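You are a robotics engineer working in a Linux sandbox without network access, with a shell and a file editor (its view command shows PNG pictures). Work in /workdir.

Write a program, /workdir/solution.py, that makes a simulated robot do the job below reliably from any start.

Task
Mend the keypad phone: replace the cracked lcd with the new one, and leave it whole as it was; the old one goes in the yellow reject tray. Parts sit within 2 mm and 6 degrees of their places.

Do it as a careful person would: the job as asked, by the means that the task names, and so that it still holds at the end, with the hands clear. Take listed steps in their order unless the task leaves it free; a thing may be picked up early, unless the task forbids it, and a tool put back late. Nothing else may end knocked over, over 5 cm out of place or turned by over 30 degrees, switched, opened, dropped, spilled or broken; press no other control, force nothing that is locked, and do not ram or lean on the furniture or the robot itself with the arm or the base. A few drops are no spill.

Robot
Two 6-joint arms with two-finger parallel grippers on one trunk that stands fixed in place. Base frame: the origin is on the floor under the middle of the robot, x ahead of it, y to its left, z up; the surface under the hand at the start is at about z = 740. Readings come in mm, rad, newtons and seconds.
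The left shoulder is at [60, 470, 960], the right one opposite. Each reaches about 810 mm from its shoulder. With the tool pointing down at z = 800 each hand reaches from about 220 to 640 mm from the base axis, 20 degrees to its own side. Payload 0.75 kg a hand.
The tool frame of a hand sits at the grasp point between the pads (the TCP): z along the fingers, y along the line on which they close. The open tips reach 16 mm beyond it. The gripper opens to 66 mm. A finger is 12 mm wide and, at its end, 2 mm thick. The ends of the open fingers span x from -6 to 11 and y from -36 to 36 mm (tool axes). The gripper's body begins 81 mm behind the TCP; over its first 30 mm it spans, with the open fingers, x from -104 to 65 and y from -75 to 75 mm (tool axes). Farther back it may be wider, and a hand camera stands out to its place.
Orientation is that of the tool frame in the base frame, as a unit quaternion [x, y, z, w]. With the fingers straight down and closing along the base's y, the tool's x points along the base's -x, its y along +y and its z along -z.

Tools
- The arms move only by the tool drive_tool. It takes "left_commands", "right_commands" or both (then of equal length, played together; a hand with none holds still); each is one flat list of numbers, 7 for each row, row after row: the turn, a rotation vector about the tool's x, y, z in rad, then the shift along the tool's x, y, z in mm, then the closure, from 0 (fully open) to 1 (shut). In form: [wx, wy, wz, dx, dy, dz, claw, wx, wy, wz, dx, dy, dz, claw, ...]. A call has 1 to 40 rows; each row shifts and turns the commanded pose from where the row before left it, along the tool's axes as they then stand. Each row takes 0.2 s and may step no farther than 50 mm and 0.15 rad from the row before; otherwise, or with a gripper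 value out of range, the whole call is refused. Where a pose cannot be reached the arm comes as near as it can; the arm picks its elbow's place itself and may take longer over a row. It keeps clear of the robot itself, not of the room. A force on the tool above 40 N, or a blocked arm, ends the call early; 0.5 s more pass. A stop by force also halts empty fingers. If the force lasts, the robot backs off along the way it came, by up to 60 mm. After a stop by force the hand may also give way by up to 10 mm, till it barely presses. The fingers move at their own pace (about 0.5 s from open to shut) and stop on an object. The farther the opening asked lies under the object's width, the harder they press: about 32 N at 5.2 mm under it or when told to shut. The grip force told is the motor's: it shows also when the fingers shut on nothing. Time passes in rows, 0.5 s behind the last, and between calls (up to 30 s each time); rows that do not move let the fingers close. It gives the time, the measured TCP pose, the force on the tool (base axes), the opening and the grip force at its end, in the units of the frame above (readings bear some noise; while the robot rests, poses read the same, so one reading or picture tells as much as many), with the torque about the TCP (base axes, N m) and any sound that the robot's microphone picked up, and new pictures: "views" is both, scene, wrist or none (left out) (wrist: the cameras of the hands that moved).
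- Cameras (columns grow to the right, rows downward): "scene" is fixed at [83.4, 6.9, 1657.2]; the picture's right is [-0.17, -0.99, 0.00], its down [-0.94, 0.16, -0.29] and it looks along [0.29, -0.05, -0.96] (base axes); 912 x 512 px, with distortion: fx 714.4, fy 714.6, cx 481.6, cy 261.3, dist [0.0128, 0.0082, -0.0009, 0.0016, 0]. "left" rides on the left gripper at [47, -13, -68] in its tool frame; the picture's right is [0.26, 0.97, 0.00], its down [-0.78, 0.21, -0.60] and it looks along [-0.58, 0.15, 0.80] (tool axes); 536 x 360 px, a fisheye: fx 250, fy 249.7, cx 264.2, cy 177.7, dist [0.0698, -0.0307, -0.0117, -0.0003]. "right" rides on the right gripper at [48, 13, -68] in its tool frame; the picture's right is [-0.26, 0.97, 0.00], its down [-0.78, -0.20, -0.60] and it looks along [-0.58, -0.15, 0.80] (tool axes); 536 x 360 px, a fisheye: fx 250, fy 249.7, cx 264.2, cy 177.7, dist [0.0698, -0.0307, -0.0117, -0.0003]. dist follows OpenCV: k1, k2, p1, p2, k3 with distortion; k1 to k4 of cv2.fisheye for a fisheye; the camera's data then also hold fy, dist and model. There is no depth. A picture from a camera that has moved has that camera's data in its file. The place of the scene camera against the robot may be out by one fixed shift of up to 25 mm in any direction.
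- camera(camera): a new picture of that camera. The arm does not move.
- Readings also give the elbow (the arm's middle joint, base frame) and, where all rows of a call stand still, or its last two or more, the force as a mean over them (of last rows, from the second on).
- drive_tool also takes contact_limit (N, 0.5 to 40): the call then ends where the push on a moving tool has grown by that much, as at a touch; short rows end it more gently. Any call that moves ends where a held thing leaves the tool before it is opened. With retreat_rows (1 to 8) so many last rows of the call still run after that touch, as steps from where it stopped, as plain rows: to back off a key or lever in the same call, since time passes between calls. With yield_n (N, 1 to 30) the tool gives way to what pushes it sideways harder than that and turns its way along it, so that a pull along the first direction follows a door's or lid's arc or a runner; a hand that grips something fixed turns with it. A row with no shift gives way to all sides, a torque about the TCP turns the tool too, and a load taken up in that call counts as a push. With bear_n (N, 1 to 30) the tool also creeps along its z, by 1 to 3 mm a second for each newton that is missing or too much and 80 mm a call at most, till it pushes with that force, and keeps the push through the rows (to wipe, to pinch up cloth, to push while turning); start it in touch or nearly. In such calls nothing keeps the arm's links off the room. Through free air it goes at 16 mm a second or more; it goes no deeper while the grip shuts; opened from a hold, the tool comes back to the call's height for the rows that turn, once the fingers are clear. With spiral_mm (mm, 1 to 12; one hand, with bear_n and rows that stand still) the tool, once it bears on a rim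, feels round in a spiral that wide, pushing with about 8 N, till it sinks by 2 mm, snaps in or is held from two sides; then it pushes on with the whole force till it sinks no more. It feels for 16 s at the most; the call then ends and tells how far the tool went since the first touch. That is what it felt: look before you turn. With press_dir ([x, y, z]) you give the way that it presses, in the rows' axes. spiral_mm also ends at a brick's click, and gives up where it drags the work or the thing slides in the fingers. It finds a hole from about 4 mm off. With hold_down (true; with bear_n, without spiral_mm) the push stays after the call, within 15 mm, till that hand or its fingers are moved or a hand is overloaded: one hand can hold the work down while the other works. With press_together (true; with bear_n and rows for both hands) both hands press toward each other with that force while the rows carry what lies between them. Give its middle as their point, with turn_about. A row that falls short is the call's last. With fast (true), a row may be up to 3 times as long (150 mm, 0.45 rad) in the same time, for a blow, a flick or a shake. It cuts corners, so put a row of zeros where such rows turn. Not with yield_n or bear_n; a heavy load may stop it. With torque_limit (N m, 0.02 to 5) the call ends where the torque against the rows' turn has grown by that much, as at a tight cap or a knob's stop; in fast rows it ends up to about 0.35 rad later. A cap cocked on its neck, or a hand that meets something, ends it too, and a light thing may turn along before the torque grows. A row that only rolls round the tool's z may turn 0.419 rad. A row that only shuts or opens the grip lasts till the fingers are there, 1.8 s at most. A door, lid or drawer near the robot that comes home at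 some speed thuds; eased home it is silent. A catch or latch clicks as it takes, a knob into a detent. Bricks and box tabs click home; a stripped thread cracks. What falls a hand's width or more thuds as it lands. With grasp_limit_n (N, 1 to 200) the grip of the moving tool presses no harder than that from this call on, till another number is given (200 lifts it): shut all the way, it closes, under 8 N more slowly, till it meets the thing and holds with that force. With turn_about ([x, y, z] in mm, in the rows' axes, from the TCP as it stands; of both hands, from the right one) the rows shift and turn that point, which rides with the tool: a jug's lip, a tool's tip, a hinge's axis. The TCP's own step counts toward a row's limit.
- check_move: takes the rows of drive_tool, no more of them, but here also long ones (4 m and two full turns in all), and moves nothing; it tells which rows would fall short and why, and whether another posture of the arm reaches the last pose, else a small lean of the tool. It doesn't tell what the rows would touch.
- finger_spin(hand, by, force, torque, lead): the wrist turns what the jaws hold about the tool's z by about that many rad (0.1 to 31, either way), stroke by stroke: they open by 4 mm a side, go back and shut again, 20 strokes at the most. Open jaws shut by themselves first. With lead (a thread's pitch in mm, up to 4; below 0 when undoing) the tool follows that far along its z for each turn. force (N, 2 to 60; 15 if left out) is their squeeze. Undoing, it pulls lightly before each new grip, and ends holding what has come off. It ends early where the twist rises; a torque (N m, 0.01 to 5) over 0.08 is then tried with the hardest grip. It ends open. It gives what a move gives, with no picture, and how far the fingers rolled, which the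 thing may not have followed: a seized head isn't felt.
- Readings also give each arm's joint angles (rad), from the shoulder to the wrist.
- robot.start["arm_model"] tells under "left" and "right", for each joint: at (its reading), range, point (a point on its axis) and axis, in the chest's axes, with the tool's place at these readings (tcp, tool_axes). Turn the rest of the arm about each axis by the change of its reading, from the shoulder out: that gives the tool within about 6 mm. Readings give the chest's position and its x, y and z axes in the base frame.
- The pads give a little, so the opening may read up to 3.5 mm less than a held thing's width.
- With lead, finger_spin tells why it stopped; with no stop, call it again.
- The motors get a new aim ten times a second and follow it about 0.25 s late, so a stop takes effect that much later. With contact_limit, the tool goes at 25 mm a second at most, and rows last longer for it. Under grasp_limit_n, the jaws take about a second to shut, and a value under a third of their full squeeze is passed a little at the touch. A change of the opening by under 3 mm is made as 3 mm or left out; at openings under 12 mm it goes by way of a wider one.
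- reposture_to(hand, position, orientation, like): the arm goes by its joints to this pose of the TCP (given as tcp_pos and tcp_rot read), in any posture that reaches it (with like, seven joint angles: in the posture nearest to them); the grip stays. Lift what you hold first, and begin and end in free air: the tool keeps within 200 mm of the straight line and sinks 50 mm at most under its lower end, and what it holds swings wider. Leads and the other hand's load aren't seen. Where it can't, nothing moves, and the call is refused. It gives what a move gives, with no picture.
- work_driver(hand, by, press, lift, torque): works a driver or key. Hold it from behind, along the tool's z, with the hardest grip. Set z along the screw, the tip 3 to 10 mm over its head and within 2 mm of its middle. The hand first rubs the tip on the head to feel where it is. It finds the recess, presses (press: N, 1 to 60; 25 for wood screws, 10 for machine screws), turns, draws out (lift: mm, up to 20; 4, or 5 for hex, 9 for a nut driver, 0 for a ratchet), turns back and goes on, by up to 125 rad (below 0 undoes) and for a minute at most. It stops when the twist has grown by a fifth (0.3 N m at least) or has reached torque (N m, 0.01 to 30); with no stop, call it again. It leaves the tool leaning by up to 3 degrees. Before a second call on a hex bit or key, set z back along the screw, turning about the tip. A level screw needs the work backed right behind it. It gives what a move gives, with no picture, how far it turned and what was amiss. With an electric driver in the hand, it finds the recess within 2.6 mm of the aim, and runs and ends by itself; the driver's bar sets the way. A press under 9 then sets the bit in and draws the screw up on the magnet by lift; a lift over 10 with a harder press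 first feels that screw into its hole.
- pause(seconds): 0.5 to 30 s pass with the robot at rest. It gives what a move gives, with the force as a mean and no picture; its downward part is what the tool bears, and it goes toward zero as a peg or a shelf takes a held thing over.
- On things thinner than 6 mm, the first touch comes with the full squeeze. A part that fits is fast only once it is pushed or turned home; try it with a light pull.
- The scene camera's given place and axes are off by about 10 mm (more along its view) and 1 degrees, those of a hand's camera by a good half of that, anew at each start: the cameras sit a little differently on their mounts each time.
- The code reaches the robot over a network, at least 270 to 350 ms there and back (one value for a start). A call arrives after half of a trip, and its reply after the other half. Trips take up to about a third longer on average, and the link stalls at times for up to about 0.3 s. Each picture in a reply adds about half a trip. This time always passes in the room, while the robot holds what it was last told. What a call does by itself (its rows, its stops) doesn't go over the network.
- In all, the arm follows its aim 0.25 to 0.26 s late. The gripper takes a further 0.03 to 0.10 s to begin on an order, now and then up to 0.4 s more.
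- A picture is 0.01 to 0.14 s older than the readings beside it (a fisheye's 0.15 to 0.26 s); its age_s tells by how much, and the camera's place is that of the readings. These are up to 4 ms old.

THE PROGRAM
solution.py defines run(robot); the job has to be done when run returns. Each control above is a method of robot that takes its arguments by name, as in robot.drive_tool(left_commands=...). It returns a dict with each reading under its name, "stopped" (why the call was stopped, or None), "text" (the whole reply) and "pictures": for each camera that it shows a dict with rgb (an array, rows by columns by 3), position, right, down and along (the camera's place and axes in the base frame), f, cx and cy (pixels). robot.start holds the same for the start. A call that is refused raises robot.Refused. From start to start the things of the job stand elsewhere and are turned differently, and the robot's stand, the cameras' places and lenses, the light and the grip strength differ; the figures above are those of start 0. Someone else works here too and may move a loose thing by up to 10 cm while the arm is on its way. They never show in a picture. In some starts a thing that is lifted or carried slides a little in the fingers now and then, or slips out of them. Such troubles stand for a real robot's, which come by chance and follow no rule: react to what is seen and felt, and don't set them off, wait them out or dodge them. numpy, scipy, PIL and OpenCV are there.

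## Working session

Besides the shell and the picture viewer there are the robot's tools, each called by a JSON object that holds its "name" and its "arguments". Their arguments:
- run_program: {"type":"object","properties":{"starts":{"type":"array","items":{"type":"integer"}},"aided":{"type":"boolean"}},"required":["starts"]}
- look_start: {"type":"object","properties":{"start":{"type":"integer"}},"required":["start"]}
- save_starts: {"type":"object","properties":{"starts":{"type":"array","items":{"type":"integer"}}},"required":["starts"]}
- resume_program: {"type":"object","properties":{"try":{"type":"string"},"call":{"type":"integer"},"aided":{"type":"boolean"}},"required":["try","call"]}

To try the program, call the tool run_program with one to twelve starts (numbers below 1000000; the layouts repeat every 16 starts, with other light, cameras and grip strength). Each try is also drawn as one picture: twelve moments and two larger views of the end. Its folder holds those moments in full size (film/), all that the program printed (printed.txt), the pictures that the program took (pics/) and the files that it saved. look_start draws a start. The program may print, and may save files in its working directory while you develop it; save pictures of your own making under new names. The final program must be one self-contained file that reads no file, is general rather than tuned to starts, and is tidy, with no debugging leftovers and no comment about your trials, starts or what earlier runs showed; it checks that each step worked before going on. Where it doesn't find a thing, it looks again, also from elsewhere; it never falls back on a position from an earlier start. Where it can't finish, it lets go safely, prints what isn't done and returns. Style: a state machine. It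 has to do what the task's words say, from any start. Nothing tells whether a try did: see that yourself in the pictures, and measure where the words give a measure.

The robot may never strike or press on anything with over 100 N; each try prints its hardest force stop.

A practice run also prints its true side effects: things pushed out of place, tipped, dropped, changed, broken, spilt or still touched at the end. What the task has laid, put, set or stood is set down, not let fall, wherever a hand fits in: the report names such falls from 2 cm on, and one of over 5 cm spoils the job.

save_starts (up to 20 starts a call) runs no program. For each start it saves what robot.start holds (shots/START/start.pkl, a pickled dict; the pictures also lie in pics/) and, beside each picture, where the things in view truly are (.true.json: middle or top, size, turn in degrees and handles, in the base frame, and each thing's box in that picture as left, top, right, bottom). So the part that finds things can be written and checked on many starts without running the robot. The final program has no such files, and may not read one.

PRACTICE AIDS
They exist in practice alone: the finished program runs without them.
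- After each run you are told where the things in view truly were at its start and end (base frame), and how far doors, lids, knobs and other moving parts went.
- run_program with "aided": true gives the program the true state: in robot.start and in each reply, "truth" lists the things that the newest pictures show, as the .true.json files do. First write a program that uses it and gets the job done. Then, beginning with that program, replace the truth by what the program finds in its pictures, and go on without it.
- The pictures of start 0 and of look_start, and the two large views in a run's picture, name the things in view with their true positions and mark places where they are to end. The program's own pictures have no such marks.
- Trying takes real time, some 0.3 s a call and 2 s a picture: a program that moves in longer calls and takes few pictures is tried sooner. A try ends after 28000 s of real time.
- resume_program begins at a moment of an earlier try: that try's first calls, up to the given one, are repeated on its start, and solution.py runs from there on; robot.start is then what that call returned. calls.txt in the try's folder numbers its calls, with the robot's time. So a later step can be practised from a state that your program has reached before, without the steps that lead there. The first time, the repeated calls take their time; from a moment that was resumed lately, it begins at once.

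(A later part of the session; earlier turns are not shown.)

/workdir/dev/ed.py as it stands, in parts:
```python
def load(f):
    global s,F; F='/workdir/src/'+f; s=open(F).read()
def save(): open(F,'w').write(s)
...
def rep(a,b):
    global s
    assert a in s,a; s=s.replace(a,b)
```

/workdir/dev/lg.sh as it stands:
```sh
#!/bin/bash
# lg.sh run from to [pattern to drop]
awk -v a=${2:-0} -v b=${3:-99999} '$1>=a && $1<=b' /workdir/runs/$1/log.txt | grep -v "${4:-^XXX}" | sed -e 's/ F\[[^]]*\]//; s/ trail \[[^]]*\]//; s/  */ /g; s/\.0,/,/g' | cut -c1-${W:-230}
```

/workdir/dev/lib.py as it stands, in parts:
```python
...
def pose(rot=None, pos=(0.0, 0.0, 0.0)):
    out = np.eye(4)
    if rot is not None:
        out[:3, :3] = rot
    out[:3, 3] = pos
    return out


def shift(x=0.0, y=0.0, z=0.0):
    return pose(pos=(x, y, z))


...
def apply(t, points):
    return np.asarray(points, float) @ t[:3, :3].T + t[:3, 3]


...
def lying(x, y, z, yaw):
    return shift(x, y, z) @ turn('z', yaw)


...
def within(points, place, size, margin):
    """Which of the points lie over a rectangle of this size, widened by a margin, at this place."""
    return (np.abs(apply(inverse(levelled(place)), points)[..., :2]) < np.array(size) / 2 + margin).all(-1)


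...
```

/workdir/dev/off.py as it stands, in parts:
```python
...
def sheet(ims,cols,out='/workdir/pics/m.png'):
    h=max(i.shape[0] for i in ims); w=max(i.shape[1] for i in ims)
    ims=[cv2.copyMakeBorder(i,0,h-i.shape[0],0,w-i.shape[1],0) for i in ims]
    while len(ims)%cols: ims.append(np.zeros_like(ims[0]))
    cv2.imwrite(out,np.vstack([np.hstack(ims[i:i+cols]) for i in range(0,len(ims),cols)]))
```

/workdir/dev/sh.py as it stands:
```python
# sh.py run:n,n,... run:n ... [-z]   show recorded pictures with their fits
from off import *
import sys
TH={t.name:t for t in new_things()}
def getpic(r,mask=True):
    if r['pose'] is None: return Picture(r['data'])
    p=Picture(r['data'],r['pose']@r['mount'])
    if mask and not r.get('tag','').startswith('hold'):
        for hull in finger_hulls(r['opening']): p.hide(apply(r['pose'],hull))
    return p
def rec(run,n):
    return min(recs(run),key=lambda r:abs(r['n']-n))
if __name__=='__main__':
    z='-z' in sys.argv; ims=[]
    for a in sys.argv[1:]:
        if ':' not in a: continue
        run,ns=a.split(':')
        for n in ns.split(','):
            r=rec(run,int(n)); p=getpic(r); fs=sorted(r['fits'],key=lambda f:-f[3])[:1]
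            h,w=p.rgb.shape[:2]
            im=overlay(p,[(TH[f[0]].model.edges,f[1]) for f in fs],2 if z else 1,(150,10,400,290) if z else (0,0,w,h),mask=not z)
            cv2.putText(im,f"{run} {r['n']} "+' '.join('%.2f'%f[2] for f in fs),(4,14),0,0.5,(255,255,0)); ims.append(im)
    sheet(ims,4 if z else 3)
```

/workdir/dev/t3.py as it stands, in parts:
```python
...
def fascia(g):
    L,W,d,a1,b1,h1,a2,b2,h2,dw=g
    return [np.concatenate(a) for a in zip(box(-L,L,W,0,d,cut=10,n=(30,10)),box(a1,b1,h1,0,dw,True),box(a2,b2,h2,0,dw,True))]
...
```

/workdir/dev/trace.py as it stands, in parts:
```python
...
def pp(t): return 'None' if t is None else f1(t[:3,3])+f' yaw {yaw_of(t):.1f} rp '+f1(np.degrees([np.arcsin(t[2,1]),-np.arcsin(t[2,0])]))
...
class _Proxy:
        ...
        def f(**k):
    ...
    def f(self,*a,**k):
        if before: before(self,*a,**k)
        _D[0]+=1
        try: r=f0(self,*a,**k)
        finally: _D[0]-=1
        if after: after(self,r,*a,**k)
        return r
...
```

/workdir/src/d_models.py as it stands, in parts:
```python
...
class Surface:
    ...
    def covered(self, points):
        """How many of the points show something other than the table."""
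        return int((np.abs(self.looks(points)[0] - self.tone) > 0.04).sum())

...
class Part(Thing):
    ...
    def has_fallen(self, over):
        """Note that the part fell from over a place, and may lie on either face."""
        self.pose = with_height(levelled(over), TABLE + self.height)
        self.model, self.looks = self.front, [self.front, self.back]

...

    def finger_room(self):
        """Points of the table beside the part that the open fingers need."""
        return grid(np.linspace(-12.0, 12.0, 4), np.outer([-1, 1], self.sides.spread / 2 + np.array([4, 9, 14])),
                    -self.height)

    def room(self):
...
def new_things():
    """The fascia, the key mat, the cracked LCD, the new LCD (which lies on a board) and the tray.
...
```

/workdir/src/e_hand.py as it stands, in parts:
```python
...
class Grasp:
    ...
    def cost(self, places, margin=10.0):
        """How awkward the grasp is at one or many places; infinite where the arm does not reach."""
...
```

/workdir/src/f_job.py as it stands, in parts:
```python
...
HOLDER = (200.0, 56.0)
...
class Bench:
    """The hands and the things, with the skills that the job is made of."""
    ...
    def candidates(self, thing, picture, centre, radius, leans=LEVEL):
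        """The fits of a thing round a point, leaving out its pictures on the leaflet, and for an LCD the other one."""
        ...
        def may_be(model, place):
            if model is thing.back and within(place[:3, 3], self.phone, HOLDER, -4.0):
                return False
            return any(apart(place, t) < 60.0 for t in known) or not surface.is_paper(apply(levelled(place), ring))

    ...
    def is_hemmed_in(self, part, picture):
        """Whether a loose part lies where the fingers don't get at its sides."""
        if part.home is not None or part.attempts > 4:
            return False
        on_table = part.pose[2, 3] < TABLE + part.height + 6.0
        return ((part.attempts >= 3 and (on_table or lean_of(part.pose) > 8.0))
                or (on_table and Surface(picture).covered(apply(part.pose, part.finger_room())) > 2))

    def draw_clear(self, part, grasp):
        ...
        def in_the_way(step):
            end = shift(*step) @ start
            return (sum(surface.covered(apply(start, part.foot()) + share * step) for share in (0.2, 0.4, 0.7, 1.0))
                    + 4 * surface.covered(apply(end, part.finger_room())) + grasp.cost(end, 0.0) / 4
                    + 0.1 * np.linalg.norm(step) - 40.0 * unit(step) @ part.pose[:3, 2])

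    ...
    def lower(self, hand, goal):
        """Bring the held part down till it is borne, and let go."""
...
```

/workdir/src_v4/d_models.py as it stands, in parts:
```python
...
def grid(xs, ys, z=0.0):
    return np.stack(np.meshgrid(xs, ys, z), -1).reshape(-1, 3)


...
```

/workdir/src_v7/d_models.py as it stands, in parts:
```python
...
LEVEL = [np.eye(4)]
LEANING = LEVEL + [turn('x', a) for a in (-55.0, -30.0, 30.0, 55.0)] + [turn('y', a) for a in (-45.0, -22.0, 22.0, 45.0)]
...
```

```bash
cd /workdir; dev/sum.sh 039 | cut -c1-700; for s in 2 16 21 28; do echo == $s; grep -A45 TURNOVER runs/039_start$s/log.txt | grep -E "TURNOVER|TAKE|travel|sink|MISHAP" | sed -e 's/ F\[[^]]*\]//; s/  */ /g' | cut -c1-200; done
```

```text
== 039_start16  483 end wall 1319
   35:fas.l0 {49 DROPPED fascia TRUE [344.0, 30.0, 790.0] y-90.0 t0 [787.0, 794.0] -> TRUE [345.0, 25.0, 761.0] y-87.0 t48 [740.0, 781.0]} 
   MISHAP@49 test drop
   {56 LAYFLAT fascia [340.6 21.0 764.7] yaw -84.5 rp [47.1 -0.7]} {59 TAKE fascia left 90 28 slant 19} 
   MISHAP@87 the fascia leaned on something
   92:fas.l0 125:key.l0 {152 DROPPED key mat TRUE [342.0, 1.0, 793.0] y-90.0 t0 [789.0, 797.0] -> TRUE [304.0, 4.0, 744.0] y-94.0 t180 [740.0, 747.0]} 
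   MISHAP@152 test drop
   {159 TURNOVER key mat [301.0 0.6 749.5] yaw -92.2 rp [-0.3 -0.6]} 163:key.r0 {193 TAKE key mat right 180 26 slant 27} 
   MISHAP@221 the key mat lay on its face
   {228 TURNOVER key mat [408.1 48.1 722.5] yaw 91.0 rp [-0.9 -3.6]} 
   MISHAP@244 the key mat is not where it was
   
   MISHAP@267 the key mat is not where it was
   
   MISHAP@290 the key mat is not where it was
   
   MISHAP@316 the key mat is not where it was
   
   MISHAP@339 the key mat is not where it was
   
   MISHAP@362 the key mat is not where it was
   
   MISHAP@385 the key mat is not where it was
   
   MISHAP@408 the key mat is not where it was
   
   MISHAP@445 the key mat is not where it was
   
   MISHAP@482 the key mat is not where it was
  
== 039_start2 1132 end wall 1099
   37:fas.r0 {52 DROPPED fascia TRUE [338.0, -19.0, 789.0] y-90.0 t0 [785.0, 792.0] -> TRUE [344.0, -24.0, 761.0] y-87.0 t48 [740.0, 781.0]} 
   MISHAP@52 test drop
   {59 LAYFLAT fascia [335.8 -13.5 762.1] yaw -88.9 rp [47.0 2.9]} {62 TAKE fascia right 90 28 slant 19} 
   MISHAP@90 the fascia leaned on something
   95:fas.l-16 133:key.r0 {156 DROPPED key mat TRUE [342.0, -44.0, 792.0] y-90.0 t0 [788.0, 795.0] -> TRUE [298.0, -46.0, 748.0] y-89.0 t170 [740.0, 756.0]} 
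   MISHAP@156 test drop
   {163 TURNOVER key mat [292.0 -34.1 751.1] yaw -91.4 rp [-2.3 -6.0} 166:key.r0 {166 DRAG key mat [292.3 -34.1 751.2] yaw -91.4 rp [-2.3 -5.9]} 
   MISHAP@187 the key mat was hemmed in and had to be drawn clear
   {192 TURNOVER key mat [294.9 -27.7 750.2] yaw -91.4 rp [-2.5 -6.1} 195:key.r0 {195 DRAG key mat [295.3 -27.6 751.2] yaw -91.5 rp [-2.4 -5.8]} 
   MISHAP@216 the key mat was hemmed in and had to be drawn clear
   {221 TURNOVER key mat [299.4 -18.0 749.9] yaw -92.0 rp [-2.0 -5.5} 224:key.r0 {224 DRAG key mat [300.1 -17.9 751.2] yaw -92.0 rp [-2.1 -5.7]} 
   MISHAP@245 the key mat was hemmed in and had to be drawn clear
   {253 TURNOVER key mat [302.9 -9.1 751.4] yaw 88.0 rp [2.7 5.6]} 258:key.l0 {258 DRAG key mat [313.5 -14.4 750.6] yaw 87.0 rp [1.9 6.3]} 
   MISHAP@287 the key mat was hemmed in and had to be drawn clear
   {292 TURNOVER key mat [306.8 -1.4 750.6] yaw 88.5 rp [2.3 5.0]} 297:key.l0 {333 TAKE key mat left 180 26 slant 28} 
   MISHAP@362 the key mat lay on its face
   369:key.l0 415:cra.r0 {446 DROPPED cracked LCD TRUE [340.0, 1.0, 790.0] y-90.0 t0 [787.0, 793.0] -> TRUE [308.0, 4.0, 751.0] y-95.0 t164 [740.0, 762.0]} 
   MISHAP@446 test drop
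   456:cra.r-8 492:new.l0 {530 DROPPED new LCD TRUE [342.0, 2.0, 781.0] y-90.0 t1 [778.0, 784.0] -> TRUE [317.0, -1.0, 750.0] y-91.0 t167 [740.0, 760.0]} 
   MISHAP@530 test drop
   {537 TURNOVER new LCD [321.9 13.9 749.3] yaw -94.7 rp [-8.3 -9.3]} 540:new.l0 {540 DRAG new LCD [322.0 14.2 749.4] yaw -94.8 rp [-8.1 -9.2]} 
   MISHAP@567 the new LCD was hemmed in and had to be drawn clear
   {572 TURNOVER new LCD [321.0 37.9 745.0] yaw -95.6 rp [-6.2 -2.7]} 575:new.l0 {575 DRAG new LCD [321.0 38.1 745.3] yaw -95.7 rp [-7.4 -3.1]} 
   MISHAP@597 the new LCD was hemmed in and had to be drawn clear
   {602 TURNOVER new LCD [318.1 62.3 745.8] yaw -97.5 rp [-7.1 -2.4]} 605:new.l0 {605 DRAG new LCD [318.3 62.3 745.5] yaw -96.7 rp [-7.6 -2.7]} 
   MISHAP@628 the new LCD was hemmed in and had to be drawn clear
   {633 TURNOVER new LCD [327.7 74.3 743.7] yaw -95.3 rp [-0.8 -0.0]} 636:new.l0 {636 DRAG new LCD [328.7 74.1 744.3] yaw -95.3 rp [-1.3 0.0]} 
   MISHAP@658 the new LCD was hemmed in and had to be drawn clear
   {663 TURNOVER new LCD [328.4 94.9 744.0] yaw -95.4 rp [-0.3 -0.1]} 666:new.l0 
   MISHAP@686 the new LCD slipped out of the fingers
   {692 TURNOVER new LCD [291.6 93.1 745.5] yaw -95.5 rp [1.0 -3.3]} 695:new.l0 {728 TAKE new LCD left 0 26 slant 25} 
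   MISHAP@756 the new LCD lay on its face
   760:new.l0 <8+5 10.0N snap [-0.0 0.1 -0.3]> 815:key.r0 {836 DROPPED key mat TRUE [339.0, -47.0, 785.0] y-90.0 t0 [781.0, 788.0] -> TRUE [345.0, -48.0, 759.0] y-90.0 t68 [740.0, 779.0]} 
   MISHAP@836 test drop
   {843 LAYFLAT key mat [337.5 -36.2 758.6] yaw -90.6 rp [68.3 3.9]} {846 TAKE key mat right 90 36 slant 31} 
   MISHAP@873 the key mat leaned on something
   878:key.r0 <3+1 10.1N [-0.6 0.2 -0.1]> 913:fas.r0 {930 DROPPED fascia TRUE [346.0, -23.0, 781.0] y-90.0 t1 [777.0, 785.0] -> TRUE [323.0, -23.0, 765.0] y-93.0 t104 [740.0, 790.0]} 
   MISHAP@930 test drop
   {937 TURNOVER fascia [292.1 -10.8 746.5] yaw -95.7 rp [-0.2 2.7]} 940:fas.r0 
   MISHAP@955 the fascia slipped out of the fingers
   {961 TURNOVER fascia [276.3 -56.1 747.0] yaw -90.7 rp [-0.0 2.7]} 964:fas.r0 {998 TAKE fascia right 180 26 slant 23} 
   MISHAP@1025 the fascia lay on its face
   1032:fas.r0 1062:fas.r0 
   MISHAP@1075 the fascia slipped out of the fingers
   1083:fas.r0 <8+10 19.6N snap [-0.3 0.6 -0.5]>
== 039_start21  959 end wall 1078
   32:fas.l0 {47 DROPPED fascia TRUE [398.0, 80.0, 790.0] y-90.0 t1 [787.0, 794.0] -> TRUE [393.0, 71.0, 761.0] y-85.0 t48 [740.0, 781.0]} 
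   MISHAP@47 test drop
   {54 LAYFLAT fascia [390.3 77.7 762.1] yaw -89.8 rp [45.7 1.0]} {57 TAKE fascia left 90 24 slant 22} 
   MISHAP@83 the fascia leaned on something
   88:fas.l0 123:key.l0 {139 DROPPED key mat TRUE [398.0, 54.0, 792.0] y-91.0 t0 [788.0, 796.0] -> TRUE [372.0, 56.0, 744.0] y-83.0 t180 [740.0, 747.0]} 
   MISHAP@139 test drop
   {146 TURNOVER key mat [370.1 62.1 747.9] yaw 91.5 rp [1.8 -0.2]} 149:key.l0 {149 DRAG key mat [370.8 63.6 747.6] yaw 91.5 rp [1.5 -1.1]} 
   MISHAP@175 the key mat was hemmed in and had to be drawn clear
   {180 TURNOVER key mat [368.6 38.2 747.3] yaw 91.9 rp [1.5 -1.2]} 183:key.l0 
   MISHAP@211 the fingers did not get round the key mat
   {216 TURNOVER key mat [369.2 38.8 747.5] yaw 91.9 rp [1.6 -1.2]} 219:key.l0 {219 DRAG key mat [368.8 38.1 747.4] yaw 92.0 rp [1.6 -1.4]} 
   MISHAP@249 the key mat was hemmed in and had to be drawn clear
   {254 TURNOVER key mat [364.0 13.7 747.2] yaw 92.5 rp [1.3 -1.1]} 257:key.l0 {257 DRAG key mat [363.6 13.7 747.6] yaw 92.3 rp [1.5 -1.2]} 
   MISHAP@301 the key mat was hemmed in and had to be drawn clear
   {306 TURNOVER key mat [358.5 -9.1 747.2] yaw 93.2 rp [0.9 -1.2]} 310:key.r0 {344 TAKE key mat right 0 26 slant 25} 
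   MISHAP@372 the key mat lay on its face
   382:key.r0 441:cra.l0 {455 DROPPED cracked LCD TRUE [394.0, 101.0, 791.0] y-90.0 t0 [789.0, 794.0] -> TRUE [370.0, 96.0, 742.0] y-59.0 t180 [740.0, 745.0]} 
   MISHAP@455 test drop
   465:cra.l0 
   MISHAP@495 the fingers did not get round the cracked LCD
   500:cra.l0 
   MISHAP@532 the fingers did not get round the cracked LCD
   537:cra.l0 {537 DRAG cracked LCD [364.7 109.1 745.1] yaw -64.7 rp [-0.5 -0.1} 
   MISHAP@561 the cracked LCD was hemmed in and had to be drawn clear
   571:cra.l0 {571 DRAG cracked LCD [358.0 86.4 745.9] yaw -65.2 rp [0.2 0.2]} 
   MISHAP@594 the cracked LCD was hemmed in and had to be drawn clear
   604:cra.l0 639:cra.r-4 
   MISHAP@652 the cracked LCD slipped out of the fingers
   660:cra.r-4 694:new.l0 {722 DROPPED new LCD TRUE [392.0, 105.0, 781.0] y-90.0 t2 [777.0, 784.0] -> TRUE [377.0, 105.0, 758.0] y-80.0 t90 [740.0, 776.0]} 
   MISHAP@722 test drop
   
   MISHAP@738 the new LCD is not where it was
   
   MISHAP@760 the new LCD is not where it was
   
   MISHAP@782 the new LCD is not where it was
   
   MISHAP@804 the new LCD is not where it was
   
   MISHAP@826 the new LCD is not where it was
   
   MISHAP@848 the new LCD is not where it was
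   
   MISHAP@870 the new LCD is not where it was
   
   MISHAP@892 the new LCD is not where it was
   
   MISHAP@914 the new LCD is not where it was
   
   MISHAP@936 the new LCD is not where it was
   
   MISHAP@958 the new LCD is not where it was
  
== 039_start28  744 end wall 711
   35:fas.r0 {49 DROPPED fascia TRUE [388.0, -70.0, 792.0] y-90.0 t1 [788.0, 796.0] -> TRUE [384.0, -74.0, 758.0] y-86.0 t38 [740.0, 776.0]} 
   MISHAP@49 test drop
   {56 LAYFLAT fascia [385.1 -73.1 757.9] yaw -83.1 rp [40.3 -1.5]} {59 TAKE fascia right 90 24 slant 16} 
   MISHAP@89 the fascia leaned on something
   94:fas.r0 129:key.r0 {155 DROPPED key mat TRUE [393.0, -96.0, 791.0] y-91.0 t0 [787.0, 795.0] -> TRUE [354.0, -96.0, 744.0] y-93.0 t180 [740.0, 747.0]} 
   MISHAP@155 test drop
   {162 TURNOVER key mat [356.1 -93.5 745.5] yaw 89.6 rp [-1.7 0.4]} 165:key.r0 {197 TAKE key mat right 0 26 slant 28} 
   MISHAP@223 the key mat lay on its face
   233:key.r0 {233 TAKE key mat right 180 0 slant 16} 299:cra.l-20 {314 DROPPED cracked LCD TRUE [398.0, -52.0, 787.0] y-90.0 t0 [784.0, 789.0] -> TRUE [346.0, -16.0, 742.0] y-171.0 t180 [740.0, 745.0]} 
   MISHAP@314 test drop
   326:cra.r-24 376:new.l-20 {394 DROPPED new LCD TRUE [388.0, -47.0, 781.0] y-90.0 t1 [778.0, 784.0] -> TRUE [372.0, -52.0, 742.0] y-62.0 t0 [740.0, 745.0]} 
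   MISHAP@394 test drop
   401:new.l-20 <5+9 11.9N snap [0.4 0.1 -0.5]> 444:key.r0 
   MISHAP@462 the fingers did not get round the key mat
   467:key.r0 {489 DROPPED key mat TRUE [390.0, -99.0, 784.0] y-89.0 t0 [780.0, 788.0] -> TRUE [364.0, -101.0, 744.0] y-88.0 t180 [740.0, 747.0]} 
   MISHAP@489 test drop
   {496 TURNOVER key mat [366.5 -99.4 745.2] yaw 95.1 rp [-1.6 1.1]} 499:key.r0 {533 TAKE key mat right 0 26 slant 28} 
   MISHAP@560 the key mat lay on its face
   567:key.r0 <7+7 8.2N [-0.5 0.7 -0.2]> 612:fas.r0 {630 DROPPED fascia TRUE [392.0, -73.0, 785.0] y-90.0 t1 [781.0, 789.0] -> TRUE [394.0, -75.0, 761.0] y-88.0 t48 [740.0, 781.0]} 
   MISHAP@630 test drop
   {637 LAYFLAT fascia [394.8 -74.5 760.5] yaw -85.4 rp [49.1 -1.6]} {640 TAKE fascia right 90 28 slant 21} 
   MISHAP@671 the fascia leaned on something
   676:fas.r0 <3+9 23.8N [-0.7 1.0 0.4]> {742 FINGERPRESSED True True}
== 2
 163 TURNOVER key mat [292.0 -34.1 751.1] yaw -91.4 rp [-2.3 -6.0]
 173 sink True r [292.1 -30.7 771.5] op 0.0 miss [0.2 0.2 -0.3][0.3 -0.3 -0.1] load -0.7
 187 MISHAP the key mat was hemmed in and had to be drawn clear 
 192 TURNOVER key mat [294.9 -27.7 750.2] yaw -91.4 rp [-2.5 -6.1]
 202 sink True r [295.0 -25.8 771.1] op 0.0 miss [0.4 1.8 0.1][0.3 -0.2 -0.0] load -0.8
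 216 MISHAP the key mat was hemmed in and had to be drawn clear 
 221 TURNOVER key mat [299.4 -18.0 749.9] yaw -92.0 rp [-2.0 -5.5]
 232 sink True r [299.5 -15.0 769.5] op 0.0 miss [0.7 0.7 1.7][0.0 0.0 -0.0] load -1.2
 245 MISHAP the key mat was hemmed in and had to be drawn clear 
 253 TURNOVER key mat [302.9 -9.1 751.4] yaw 88.0 rp [2.7 5.6]
 267 sink True l [313.1 -18.3 770.3] op 0.0 miss [0.2 0.3 0.3][-0.2 -0.2 0.0] load 1.8
 287 MISHAP the key mat was hemmed in and had to be drawn clear 
 292 TURNOVER key mat [306.8 -1.4 750.6] yaw 88.5 rp [2.3 5.0]
 305 sink True l [314.9 -8.4 761.3] op 51.7 miss [1.3 -0.7 1.1][-0.2 -0.2 0.0] load -0.2
 310 sink True l [314.1 -9.0 763.2] op 51.7 miss [2.0 -1.0 -0.6][-0.5 -0.2 -0.1] load 0.2
 322 sink True l [347.6 228.3 764.9] op 37.6 miss [-0.3 -0.2 0.6][0.4 0.2 0.4] load -0.5
 333 TAKE key mat left 180 26 slant 28
 344 sink True l [354.8 202.4 760.3] op 51.7 miss [-1.0 1.4 0.1][0.4 0.4 -0.2] load 0.8
 348 travel l [351.4 228.4 849.4] op 37.6 slant 78 miss [-2.0 3.8 -1.4][-0.1 0.2 -0.1]
 357 sink True l [350.5 232.3 803.9] op 37.6 miss [-1.1 -0.1 0.1][-0.1 0.0 -0.3] load 0.7
 362 MISHAP the key mat lay on its face 
 537 TURNOVER new LCD [321.9 13.9 749.3] yaw -94.7 rp [-8.3 -9.3]
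 547 sink True l [320.1 12.2 769.2] op 0.0 miss [1.6 -1.6 0.2][-0.7 -0.5 0.1] load -0.7
 567 MISHAP the new LCD was hemmed in and had to be drawn clear 
 572 TURNOVER new LCD [321.0 37.9 745.0] yaw -95.6 rp [-6.2 -2.7]
 582 sink True l [319.2 35.5 765.6] op 0.0 miss [1.5 -1.0 -0.3][0.0 0.0 0.0] load 0.4
 597 MISHAP the new LCD was hemmed in and had to be drawn clear 
 602 TURNOVER new LCD [318.1 62.3 745.8] yaw -97.5 rp [-7.1 -2.4]
 613 sink True l [316.4 60.2 764.7] op 0.0 miss [1.5 -1.5 0.8][-0.3 -0.4 -0.0] load -0.4
 628 MISHAP the new LCD was hemmed in and had to be drawn clear 
 633 TURNOVER new LCD [327.7 74.3 743.7] yaw -95.3 rp [-0.8 -0.0]
 643 sink True l [327.5 72.9 764.0] op 0.0 miss [0.9 -2.4 0.3][-0.7 -0.4 -0.1] load -0.2
 658 MISHAP the new LCD was hemmed in and had to be drawn clear 
 663 TURNOVER new LCD [328.4 94.9 744.0] yaw -95.4 rp [-0.3 -0.1]
 677 sink True l [328.6 88.7 759.0] op 47.9 miss [-0.7 0.0 -0.3][0.5 0.4 -0.0] load 0.1
 686 MISHAP the new LCD slipped out of the fingers 
 692 TURNOVER new LCD [291.6 93.1 745.5] yaw -95.5 rp [1.0 -3.3]
 705 sink True l [289.1 88.6 758.8] op 47.9 miss [0.3 -0.9 0.1][0.2 0.3 -0.3] load 0.0
 714 sink True l [289.0 91.5 763.9] op 35.0 miss [1.7 -2.2 -0.2][-0.1 0.0 0.1] load -0.7
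 728 TAKE new LCD left 0 26 slant 25
 738 sink True l [291.8 68.8 761.3] op 47.9 miss [0.4 -1.9 1.0][-0.2 0.1 -0.3] load -0.8
 742 travel l [290.8 90.5 849.4] op 35.0 slant 78 miss [0.2 4.2 -1.4][-0.1 0.4 0.6]
 751 sink True l [291.1 95.0 803.4] op 35.0 miss [-0.1 -0.3 0.6][0.2 -0.3 0.3] load -0.1
 756 MISHAP the new LCD lay on its face 
 937 TURNOVER fascia [292.1 -10.8 746.5] yaw -95.7 rp [-0.2 2.7]
 949 sink True r [294.2 -11.2 758.6] op 59.7 miss [-0.4 0.3 -0.5][-0.3 0.0 0.1] load -0.1
 955 MISHAP the fascia slipped out of the fingers 
 961 TURNOVER fascia [276.3 -56.1 747.0] yaw -90.7 rp [-0.0 2.7]
 975 sink True r [277.3 -56.5 758.1] op 60.0 miss [-0.3 -0.4 -0.0][-0.3 -0.0 0.1] load -0.1
 986 sink True r [282.7 -57.0 761.5] op 48.6 miss [0.2 1.0 1.1][-0.1 0.1 0.0] load -0.6
 998 TAKE fascia right 180 26 slant 23
1006 sink True r [277.7 -38.0 751.1] op 60.0 miss [0.8 2.2 0.1][0.6 -0.5 -0.3] load 3.9
1010 travel r [281.2 -53.8 870.3] op 48.6 slant 78 miss [-0.3 -2.2 -0.3][0.1 0.3 -0.7]
1020 sink True r [282.4 -56.1 825.8] op 48.6 miss [-1.5 0.1 0.2][-0.1 -0.1 -0.1] load 0.1
1025 MISHAP the fascia lay on its face 
== 16
 159 TURNOVER key mat [301.0 0.6 749.5] yaw -92.2 rp [-0.3 -0.6]
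 171 sink True r [299.8 16.0 760.0] op 52.0 miss [1.6 2.1 0.7][0.4 -0.0 0.1] load 1.4
 181 sink True r [284.6 -53.1 763.3] op 37.7 miss [0.5 0.6 0.1][-0.0 -0.1 -0.1] load -1.2
 193 TAKE key mat right 180 26 slant 27
 204 sink True r [289.0 -27.5 758.5] op 51.8 miss [-0.2 -0.2 -0.5][-0.4 0.2 -0.2] load 0.5
 208 travel r [294.6 -52.6 871.6] op 38.0 slant 78 miss [-1.3 -2.6 -1.6][-0.1 0.0 -0.1]
 216 sink True r [293.5 -55.4 826.4] op 38.0 miss [-0.2 0.2 -0.4][0.1 -0.3 -0.2] load -0.9
 221 MISHAP the key mat lay on its face 
 228 TURNOVER key mat [408.1 48.1 722.5] yaw 91.0 rp [-0.9 -3.6]
 244 MISHAP the key mat is not where it was 
 267 MISHAP the key mat is not where it was 
== 21
 146 TURNOVER key mat [370.1 62.1 747.9] yaw 91.5 rp [1.8 -0.2]
 158 sink True l [369.2 61.4 765.0] op 0.0 miss [1.7 -1.4 2.6][-0.7 -0.4 -0.0] load -0.4
 175 MISHAP the key mat was hemmed in and had to be drawn clear 
 180 TURNOVER key mat [368.6 38.2 747.3] yaw 91.9 rp [1.5 -1.2]
 189 sink False l [371.5 30.0 768.2] op 51.3 miss [-0.5 2.9 -8.1][0.6 0.4 -0.2] load 4.9
 196 sink False l [369.3 31.6 762.6] op 50.8 miss [2.9 1.8 -3.0][-0.1 0.0 -0.3] load 6.9
 203 sink False l [369.6 31.1 763.2] op 50.8 miss [2.6 2.1 -3.5][0.0 -0.0 0.5] load 7.7
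 209 sink False l [369.8 31.5 764.8] op 51.1 miss [2.6 1.7 -5.3][-0.1 -0.3 0.1] load 6.5
 211 MISHAP the fingers did not get round the key mat 
 216 TURNOVER key mat [369.2 38.8 747.5] yaw 91.9 rp [1.6 -1.2]
 230 sink True l [369.4 32.7 767.9] op 0.0 miss [-0.5 1.8 -0.5][0.2 0.0 0.2] load -1.0
 249 MISHAP the key mat was hemmed in and had to be drawn clear 
 254 TURNOVER key mat [364.0 13.7 747.2] yaw 92.5 rp [1.3 -1.1]
 265 sink True l [362.9 10.3 768.1] op 0.0 miss [0.9 -0.2 -0.5][-0.5 -0.0 -0.2] load -0.5
 306 TURNOVER key mat [358.5 -9.1 747.2] yaw 93.2 rp [0.9 -1.2]
 317 sink True r [357.0 -8.5 758.6] op 52.0 miss [-1.1 -0.5 -0.1][-0.2 0.2 -0.2] load -1.8
 329 sink True r [312.8 -70.6 764.6] op 37.7 miss [-0.1 0.8 -0.3][0.2 0.0 -0.1] load -2.2
 344 TAKE key mat right 0 26 slant 25
 354 sink True r [316.8 -46.3 754.5] op 51.8 miss [-0.0 0.0 -0.1][0.2 0.3 -0.2] load 0.5
 358 travel r [315.3 -66.1 847.7] op 37.7 slant 78 miss [0.7 -4.5 0.3][0.4 0.2 -0.1]
 367 sink True r [316.3 -70.8 804.4] op 37.7 miss [-0.3 0.2 -0.4][0.1 -0.0 0.0] load -0.5
 372 MISHAP the key mat lay on its face 
== 28
 162 TURNOVER key mat [356.1 -93.5 745.5] yaw 89.6 rp [-1.7 0.4]
 172 sink True r [352.3 -91.6 757.6] op 51.8 miss [1.9 1.8 0.4][0.4 -0.1 -0.2] load -1.1
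 183 sink True r [428.5 -218.6 764.4] op 37.8 miss [0.2 0.5 -0.4][-0.1 -0.2 0.2] load -1.1
 197 TAKE key mat right 0 26 slant 28
 205 sink True r [430.0 -193.8 758.0] op 51.8 miss [0.2 0.4 -0.5][-0.2 0.2 0.2] load -0.6
 209 travel r [431.9 -218.9 845.7] op 37.8 slant 78 miss [-0.7 -3.5 2.3][0.1 0.2 0.0]
 218 sink True r [431.0 -221.9 804.2] op 37.8 miss [0.2 -0.5 -0.2][-0.0 0.1 -0.3] load -0.3
 223 MISHAP the key mat lay on its face 
 496 TURNOVER key mat [366.5 -99.4 745.2] yaw 95.1 rp [-1.6 1.1]
 507 sink True r [363.2 -95.9 757.2] op 51.8 miss [1.6 0.3 0.5][0.2 -0.0 0.2] load -0.7
 519 sink True r [427.5 -217.7 762.8] op 37.8 miss [1.1 0.7 0.8][-0.2 -0.3 -0.3] load -0.5
 533 TAKE key mat right 0 26 slant 28
 542 sink True r [431.0 -191.5 757.7] op 51.8 miss [-0.7 -1.2 -0.3][-0.4 0.5 -0.3] load -1.1
 546 travel r [430.6 -218.0 848.1] op 37.8 slant 78 miss [0.8 -3.7 -0.1][-0.2 -0.2 -0.4]
 555 sink True r [431.3 -221.6 804.5] op 37.8 miss [0.1 -0.1 -0.5][-0.3 0.0 -0.2] load -0.8
 560 MISHAP the key mat lay on its face 
```

```bash
cd /workdir; W=200 dev/lg.sh 039_start21 146 176 | head -50; cd dev; python3 - <<'E'
from sh import *
ims=[]
for run,ns in (('039_start21',(149,183,219,257,537)),('039_start2',(166,258,540,605)),('039_start16',(220,228,235))):
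    for n in ns:
        r=rec(run,n); im=r['data']['rgb'][:,:,::-1].copy(); cv2.putText(im,f"{run} {r['n']}",(4,14),0,0.5,(255,255,0)); ims.append(im)
sheet([i for i in ims if i.shape[0]==360],3)
E
```

```text
 146 SIGHT key mat(BACK) 1.00/68 S 0.13/15x S 1.00/68 off 3.5 [370.1 62.1 747.9] yaw 91.5 rp [1.8 -0.2] tips [2.9 0.8 73.4] TRUE [372, 56, 744.0] y-83.0 t180 [740, 747.0]
 146 TURNOVER key mat [370.1 62.1 747.9] yaw 91.5 rp [1.8 -0.2]
 147 fly l [370.9 60.9 850.1] op 65.8 goal [370.2 58.5 853.9] floor 834 lane inf strain [522.7 -35.4]
 148 land l [371.4 59.7 834.6] op 65.8 miss [-1.2 -1.2 -0.7][0.3 0.3 -0.2]
 149 SIGHT key mat(BACK) 1.00/68 S 1.00/68 off 1.7 [370.8 63.6 747.6] yaw 91.5 rp [1.5 -1.1] tips [1.2 1.4 70.6] TRUE [372, 56, 744.0] y-83.0 t180 [740, 747.0]
 149 PICK key mat left tilt 0 strain [521.2 -35.9]
 149 DRAG key mat [370.8 63.6 747.6] yaw 91.5 rp [1.5 -1.1]
 150 , l [370.8 60.2 832.3] op 0.0 load -1.6
 150 open 0.0 l [370.8 60.2 832.3] op 0.0 24.5
 151 , l [370.9 59.0 785.5] op 0.0 load -0.6
 151 land l [370.9 59.0 785.5] op 0.0 miss [-0.0 1.0 0.1][0.0 -0.2 -0.5]
 152 , l [370.9 58.9 779.6] op 0.0 load 0.1
 153 , l [370.7 59.4 774.7] op 0.0 load -0.4
 154 , l [370.8 59.3 772.3] op 0.0 load -0.6
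 155 , l [369.9 60.6 769.7] op 0.0 load -0.3
 156 , l [369.4 61.0 768.5] op 0.0 load -0.9
 157 , l [369.4 61.1 768.2] op 0.0 load -0.9
 158 , l [369.2 61.4 765.0] op 0.0 load -0.4
 158 sink True l [369.2 61.4 765.0] op 0.0 miss [1.7 -1.4 2.6][-0.7 -0.4 -0.0] load -0.4
 159 , l [369.1 61.6 763.1] op 0.0 load -0.4
 160 , l [369.2 61.5 763.1] op 0.0 load 0.2
 161 , l [369.4 61.4 763.0] op 0.0 load 3.4
 162 , l [369.6 61.1 762.9] op 0.0 load 6.0
 162 touch True l [369.6 61.1 762.9] op 0.0 part load 6.0
 163 , l [370.8 59.9 762.8] op 0.0 load 10.6
 164 , l [371.9 57.8 763.2] op 0.0 load 7.0
 165 , l [373.7 53.9 762.9] op 0.0 load 5.6
 166 , l [374.0 52.4 763.0] op 0.0 load 5.5
 167 , l [374.6 51.4 762.8] op 0.0 load 8.1
 168 , l [374.5 48.4 763.2] op 0.0 load 6.5
 169 , l [374.2 46.2 763.0] op 0.0 load 4.4
 170 , l [373.6 44.4 762.9] op 0.0 load 5.2
 171 , l [371.2 40.5 763.0] op 0.0 load 4.6
 172 , l [369.9 39.6 762.9] op 0.0 load 6.5
 173 , l [369.6 39.0 763.0] op 0.0 load 6.5
 174 , l [367.0 36.7 762.9] op 0.0 load 6.9
 175 , l [366.0 36.9 784.0] op 0.0 load -7.2
 175 lift l [366.0 36.9 784.0] op 0.0 by [-1.0 0.2 21.1][0.4 0.1 -0.5]
 175 MISHAP the key mat was hemmed in and had to be drawn clear 
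 175 ===== recover t 340.2 wall 224 cpu 38
 176 lift l [365.1 39.0 805.1] op 0.0 by [-0.9 2.1 21.1][0.9 0.6 -0.2]
 176 ===== mat_off t 342.4 wall 224 cpu 38
```

View /workdir/pics/m.png

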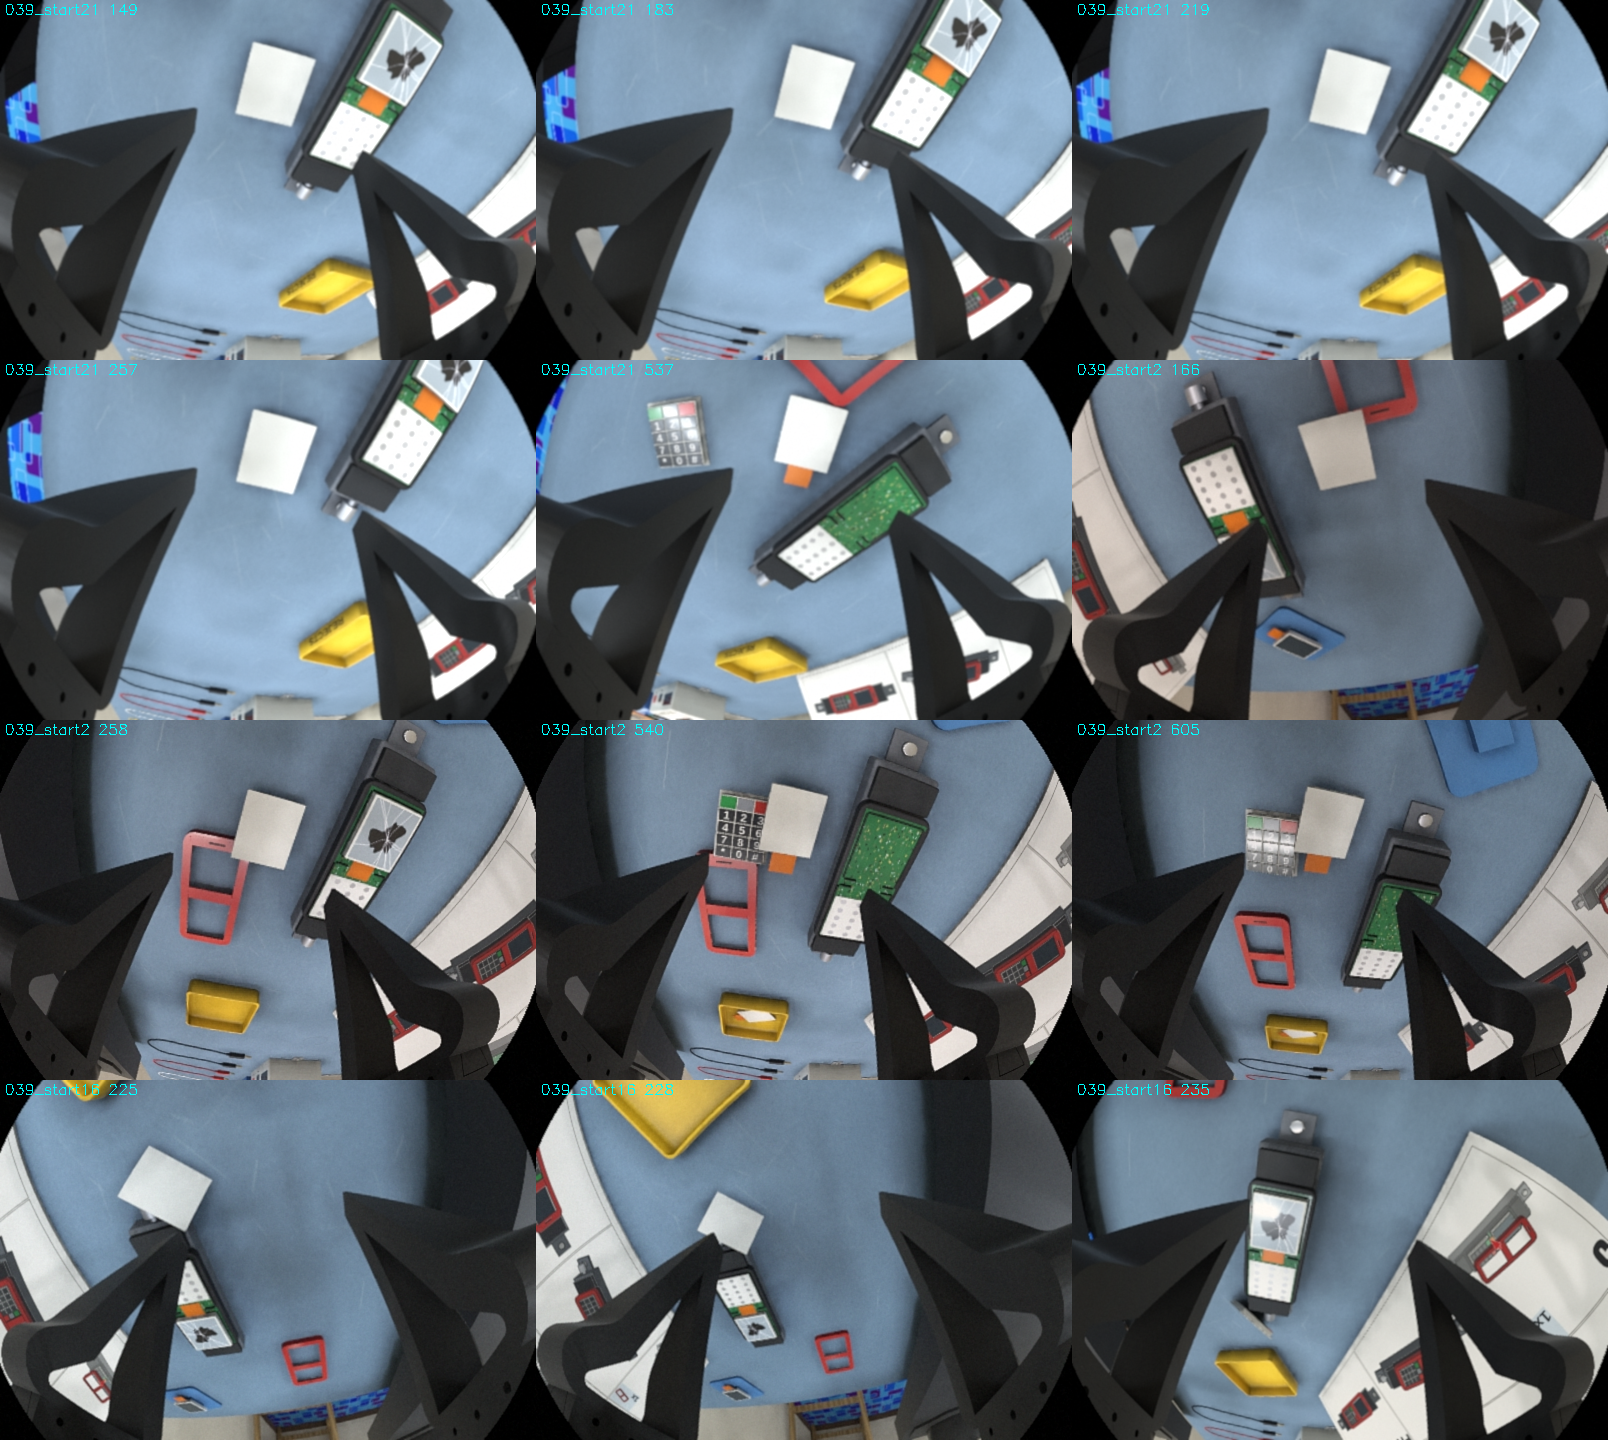

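```bash
cd /workdir; python3 - <<'E'
exec(open('/workdir/dev/ed.py').read())
load('d_models.py')
rep('''    def finger_room(self):
        """Points of the table beside the part that the open fingers need."""
        return grid(np.linspace(-12.0, 12.0, 4), np.outer([-1, 1], self.sides.spread / 2 + np.array([4, 9, 14])),
                    -self.height)
''','''    def finger_room(self, reach):
        """Points of the table beside the part, out to so far beyond the open fingers' ends."""
        beside = self.sides.spread / 2 + np.arange(4.0, reach, 5.0)
        return grid(np.linspace(-12.0, 12.0, 4), np.r_[-beside, beside], -self.height)
''')
save()
load('f_job.py')
rep("part.finger_room())) > 2))","part.finger_room(15.0))) > 2))")
rep("""                    + 4 * surface.covered(apply(end, part.finger_room())) + grasp.cost(end, 0.0) / 4""",
"""                    + 3 * surface.covered(apply(end, part.finger_room(30.0))) + grasp.cost(end, 0.0) / 4""")
rep("""within(place[:3, 3], self.phone, HOLDER, -4.0):""","""within(place[:3, 3], self.phone, self.fascia.footprint, 0.0):""")
save()
E
./mk.sh; cd dev; cat > t41.py <<'E'
from sh import *
import time
B=Bench.__new__(Bench); B.things=B.fascia,B.mat,B.cracked,B.new,B.tray=new_things()
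for run,name,ns,ph in (('039_start16','mat',(225,228,235,238,241,248),(376,30)),):
    t=getattr(B,name); B.phone=lying(*ph,774,-90)
    for n in ns:
        r=rec(run,n)
        tr=[v for k,v in r.get('truth',{}).items() if k==t.name.lower()]
        c=tr[0]['centre'] if tr else [357,-70,755]
        t.has_fallen(shift(c[0]-60,c[1]+15,0)); p=getpic(r)
        for le in (LEVEL,LEANING):
            t0=time.time(); fits=B.candidates(t,p,t.pose[:3,3],150,le)
            print(run,r['n'],'%.1fs'%(time.time()-t0),tr[0] if tr and le is LEVEL else '',[('B' if f.model is t.back else 'F')+'%.2f/%d '%(f.share,f.merit)+pp(f.pose) for f in fits])
E
python3 t41.py; W=250 ./lg.sh 039_start16 216 245
```

```text
039_start16 225 0.7s {'name': 'key mat', 'centre': [357.0, -70.0, 755.0], 'size': [48.0, 39.0, 7.0], 'yaw': 133.0, 'tilt': 136, 'foot_top_z': [739.0, 771.0]} []
039_start16 225 4.0s  ['B1.00/68 [358.4 -63.3 761.7] yaw 131.7 rp [-45.4 2.3]']
039_start16 228 0.9s {'name': 'key mat', 'centre': [357.0, -70.0, 755.0], 'size': [48.0, 39.0, 7.0], 'yaw': 133.0, 'tilt': 136, 'foot_top_z': [739.0, 771.0]} ['B0.85/50 [365.0 -64.6 760.1] yaw 132.0 rp [-23.8 1.8]']
039_start16 228 6.0s  ['B1.00/59 [363.4 -65.8 762.2] yaw 131.3 rp [-44.8 3.3]']
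039_start16 235 2.5s {'name': 'key mat', 'centre': [357.0, -70.0, 755.0], 'size': [48.0, 39.0, 7.0], 'yaw': 133.0, 'tilt': 136, 'foot_top_z': [739.0, 771.0]} []
039_start16 235 6.8s  []
039_start16 238 0.8s {'name': 'key mat', 'centre': [357.0, -70.0, 755.0], 'size': [48.0, 39.0, 7.0], 'yaw': 133.0, 'tilt': 136, 'foot_top_z': [739.0, 771.0]} ['B0.92/59 [372.1 -34.6 745.3] yaw -176.6 rp [14.3 1.2]']
039_start16 238 9.8s  ['B0.91/58 [372.1 -35.0 745.0] yaw 3.3 rp [-14.5 -1.1]']
039_start16 241 0.9s {'name': 'key mat', 'centre': [357.0, -70.0, 755.0], 'size': [48.0, 39.0, 7.0], 'yaw': 133.0, 'tilt': 136, 'foot_top_z': [739.0, 771.0]} []
039_start16 241 6.7s  []
039_start16 246 1.0s  []
039_start16 246 3.2s  []
 216 sink True r [293.5 -55.4 826.4] op 38.0 miss [-0.2 0.2 -0.4][0.1 -0.3 -0.2] load -0.9
 217 ease [0.3 -0.1 0.0][-0.0 0.1 0.1] load -2.3
 220 lift r [302.6 -94.0 858.6] op 49.9 by [5.6 3.9 27.8][0.9 -1.0 0.2]
 221 MISHAP the key mat lay on its face 
 221 ===== recover t 407.6 wall 240 cpu 24
 221 ===== mat_off t 407.6 wall 240 cpu 24
 222 fly r [297.8 -51.3 856.5] op 49.9 goal [293.3 -52.7 853.2] floor 834 lane inf strain [488.4 30.8]
 224 land r [298.0 -51.1 836.7] op 66.0 miss [-4.7 -1.6 -3.5][-0.5 0.5 0.0]
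 225 SIGHT key mat 0.00/-36x S 0.75/17x L 0.63/34x off inf [293.4 -56.3 747.2] yaw 91.1 rp [0.0 -0.0] tips [1.4 -4.9 73.2] TRUE [357, -70, 755.0] y133.0 t136 [739, 771.0]
 226 fly r [293.9 -102.6 892.2] op 66.0 goal [294.3 -102.7 903.2] floor 834 lane inf strain [458.2 33.7]
 227 land r [293.7 -102.7 883.8] op 66.0 miss [0.6 0.0 -0.6][-0.1 -0.2 -0.1]
 228 SIGHT key mat(BACK) 0.00/-36x S 1.00/63 S 0.75/21x off 114.9 [408.1 48.1 722.5] yaw 91.0 rp [-0.9 -3.6] tips [-143.8 115.0 155.6] TRUE [357, -70, 755.0] y133.0 t136 [739, 771.0]
 228 TURNOVER key mat [408.1 48.1 722.5] yaw 91.0 rp [-0.9 -3.6]
 229 fly r [233.5 -430.3 1030.1] op 66.0 goal [230.0 -430.0 1030.0] floor 844 lane inf strain [323.5 -12.8]
 230 fly l [407.7 46.8 835.3] op 65.8 goal [408.2 44.5 828.5] floor 834 lane inf strain [553.2 -38.3]
 231 land l [409.8 44.0 811.9] op 65.8 miss [-1.6 0.5 -3.4][0.2 0.1 -0.2]
 232 SIGHT key mat(BACK) 0.24/4x S 0.06/-6x S 0.49/20x L 0.27/44x L 0.61/22x off inf [408.1 48.1 722.5] yaw 91.0 rp [-0.9 -3.6] tips [4.0 -2.6 73.0] TRUE [357, -70, 755.0] y133.0 t136 [739, 771.0]
 233 fly l [404.2 96.4 863.5] op 65.8 goal [407.3 94.5 878.5] floor 834 lane inf strain [523.0 -41.6]
 234 land l [406.4 93.9 857.7] op 65.8 miss [0.9 0.6 0.8][0.1 0.1 -0.0]
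 235 SIGHT key mat(BACK) 0.00/-21x S 0.20/21x S 0.17/24x L 0.42/46x L 0.51/76x off inf [408.1 48.1 722.5] yaw 91.0 rp [-0.9 -3.6] tips [56.7 -0.9 115.7] TRUE [357, -70, 755.0] y133.0 t136 [739, 771.0]
 236 fly l [406.4 71.8 830.4] op 65.8 goal [407.7 69.5 822.0] floor 834 lane inf strain [534.0 -40.3]
 237 land l [408.3 69.2 802.5] op 65.8 miss [-0.6 0.3 -0.5][-0.1 -0.1 0.3]
 238 SIGHT key mat(BACK) 0.15/-38x S 0.16/14x S 0.42/20x L 0.37/54x L 0.31/21x off inf [408.1 48.1 722.5] yaw 91.0 rp [-0.9 -3.6] tips [28.8 -1.5 62.0] TRUE [357, -70, 755.0] y133.0 t136 [739, 771.0]
 239 fly l [453.5 32.2 873.5] op 65.8 goal [453.4 30.3 878.5] floor 834 lane inf strain [579.6 -40.6]
 240 land l [454.2 31.5 858.2] op 65.8 miss [-0.8 -1.2 0.3][-0.2 -0.1 -0.3]
 241 SIGHT key mat(BACK) 0.30/18x S 0.19/14x L 0.26/15x off inf [408.1 48.1 722.5] yaw 91.0 rp [-0.9 -3.6] tips [-7.3 -48.5 119.2] TRUE [357, -70, 755.0] y133.0 t136 [739, 771.0]
 242 fly l [360.3 31.2 873.6] op 65.8 goal [363.4 28.8 878.5] floor 834 lane inf strain [544.1 -33.7]
 243 land l [361.7 28.7 858.0] op 65.8 miss [1.7 0.1 0.5][0.3 0.3 0.2]
 244 SIGHT key mat(BACK) 0.13/0x S 0.18/18x L 0.19/37x off inf [408.1 48.1 722.5] yaw 91.0 rp [-0.9 -3.6] tips [-7.6 44.8 120.6] TRUE [357, -70, 755.0] y133.0 t136 [739, 771.0]
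 244 MISHAP the key mat is not where it was 
 244 ===== recover t 473.1 wall 308 cpu 51
 244 ===== mat_off t 473.1 wall 308 cpu 51
 245 fly l [235.1 430.1 1031.4] op 65.8 goal [230.0 430.0 1030.0] floor 844 lane inf strain [325.6 12.2]
```

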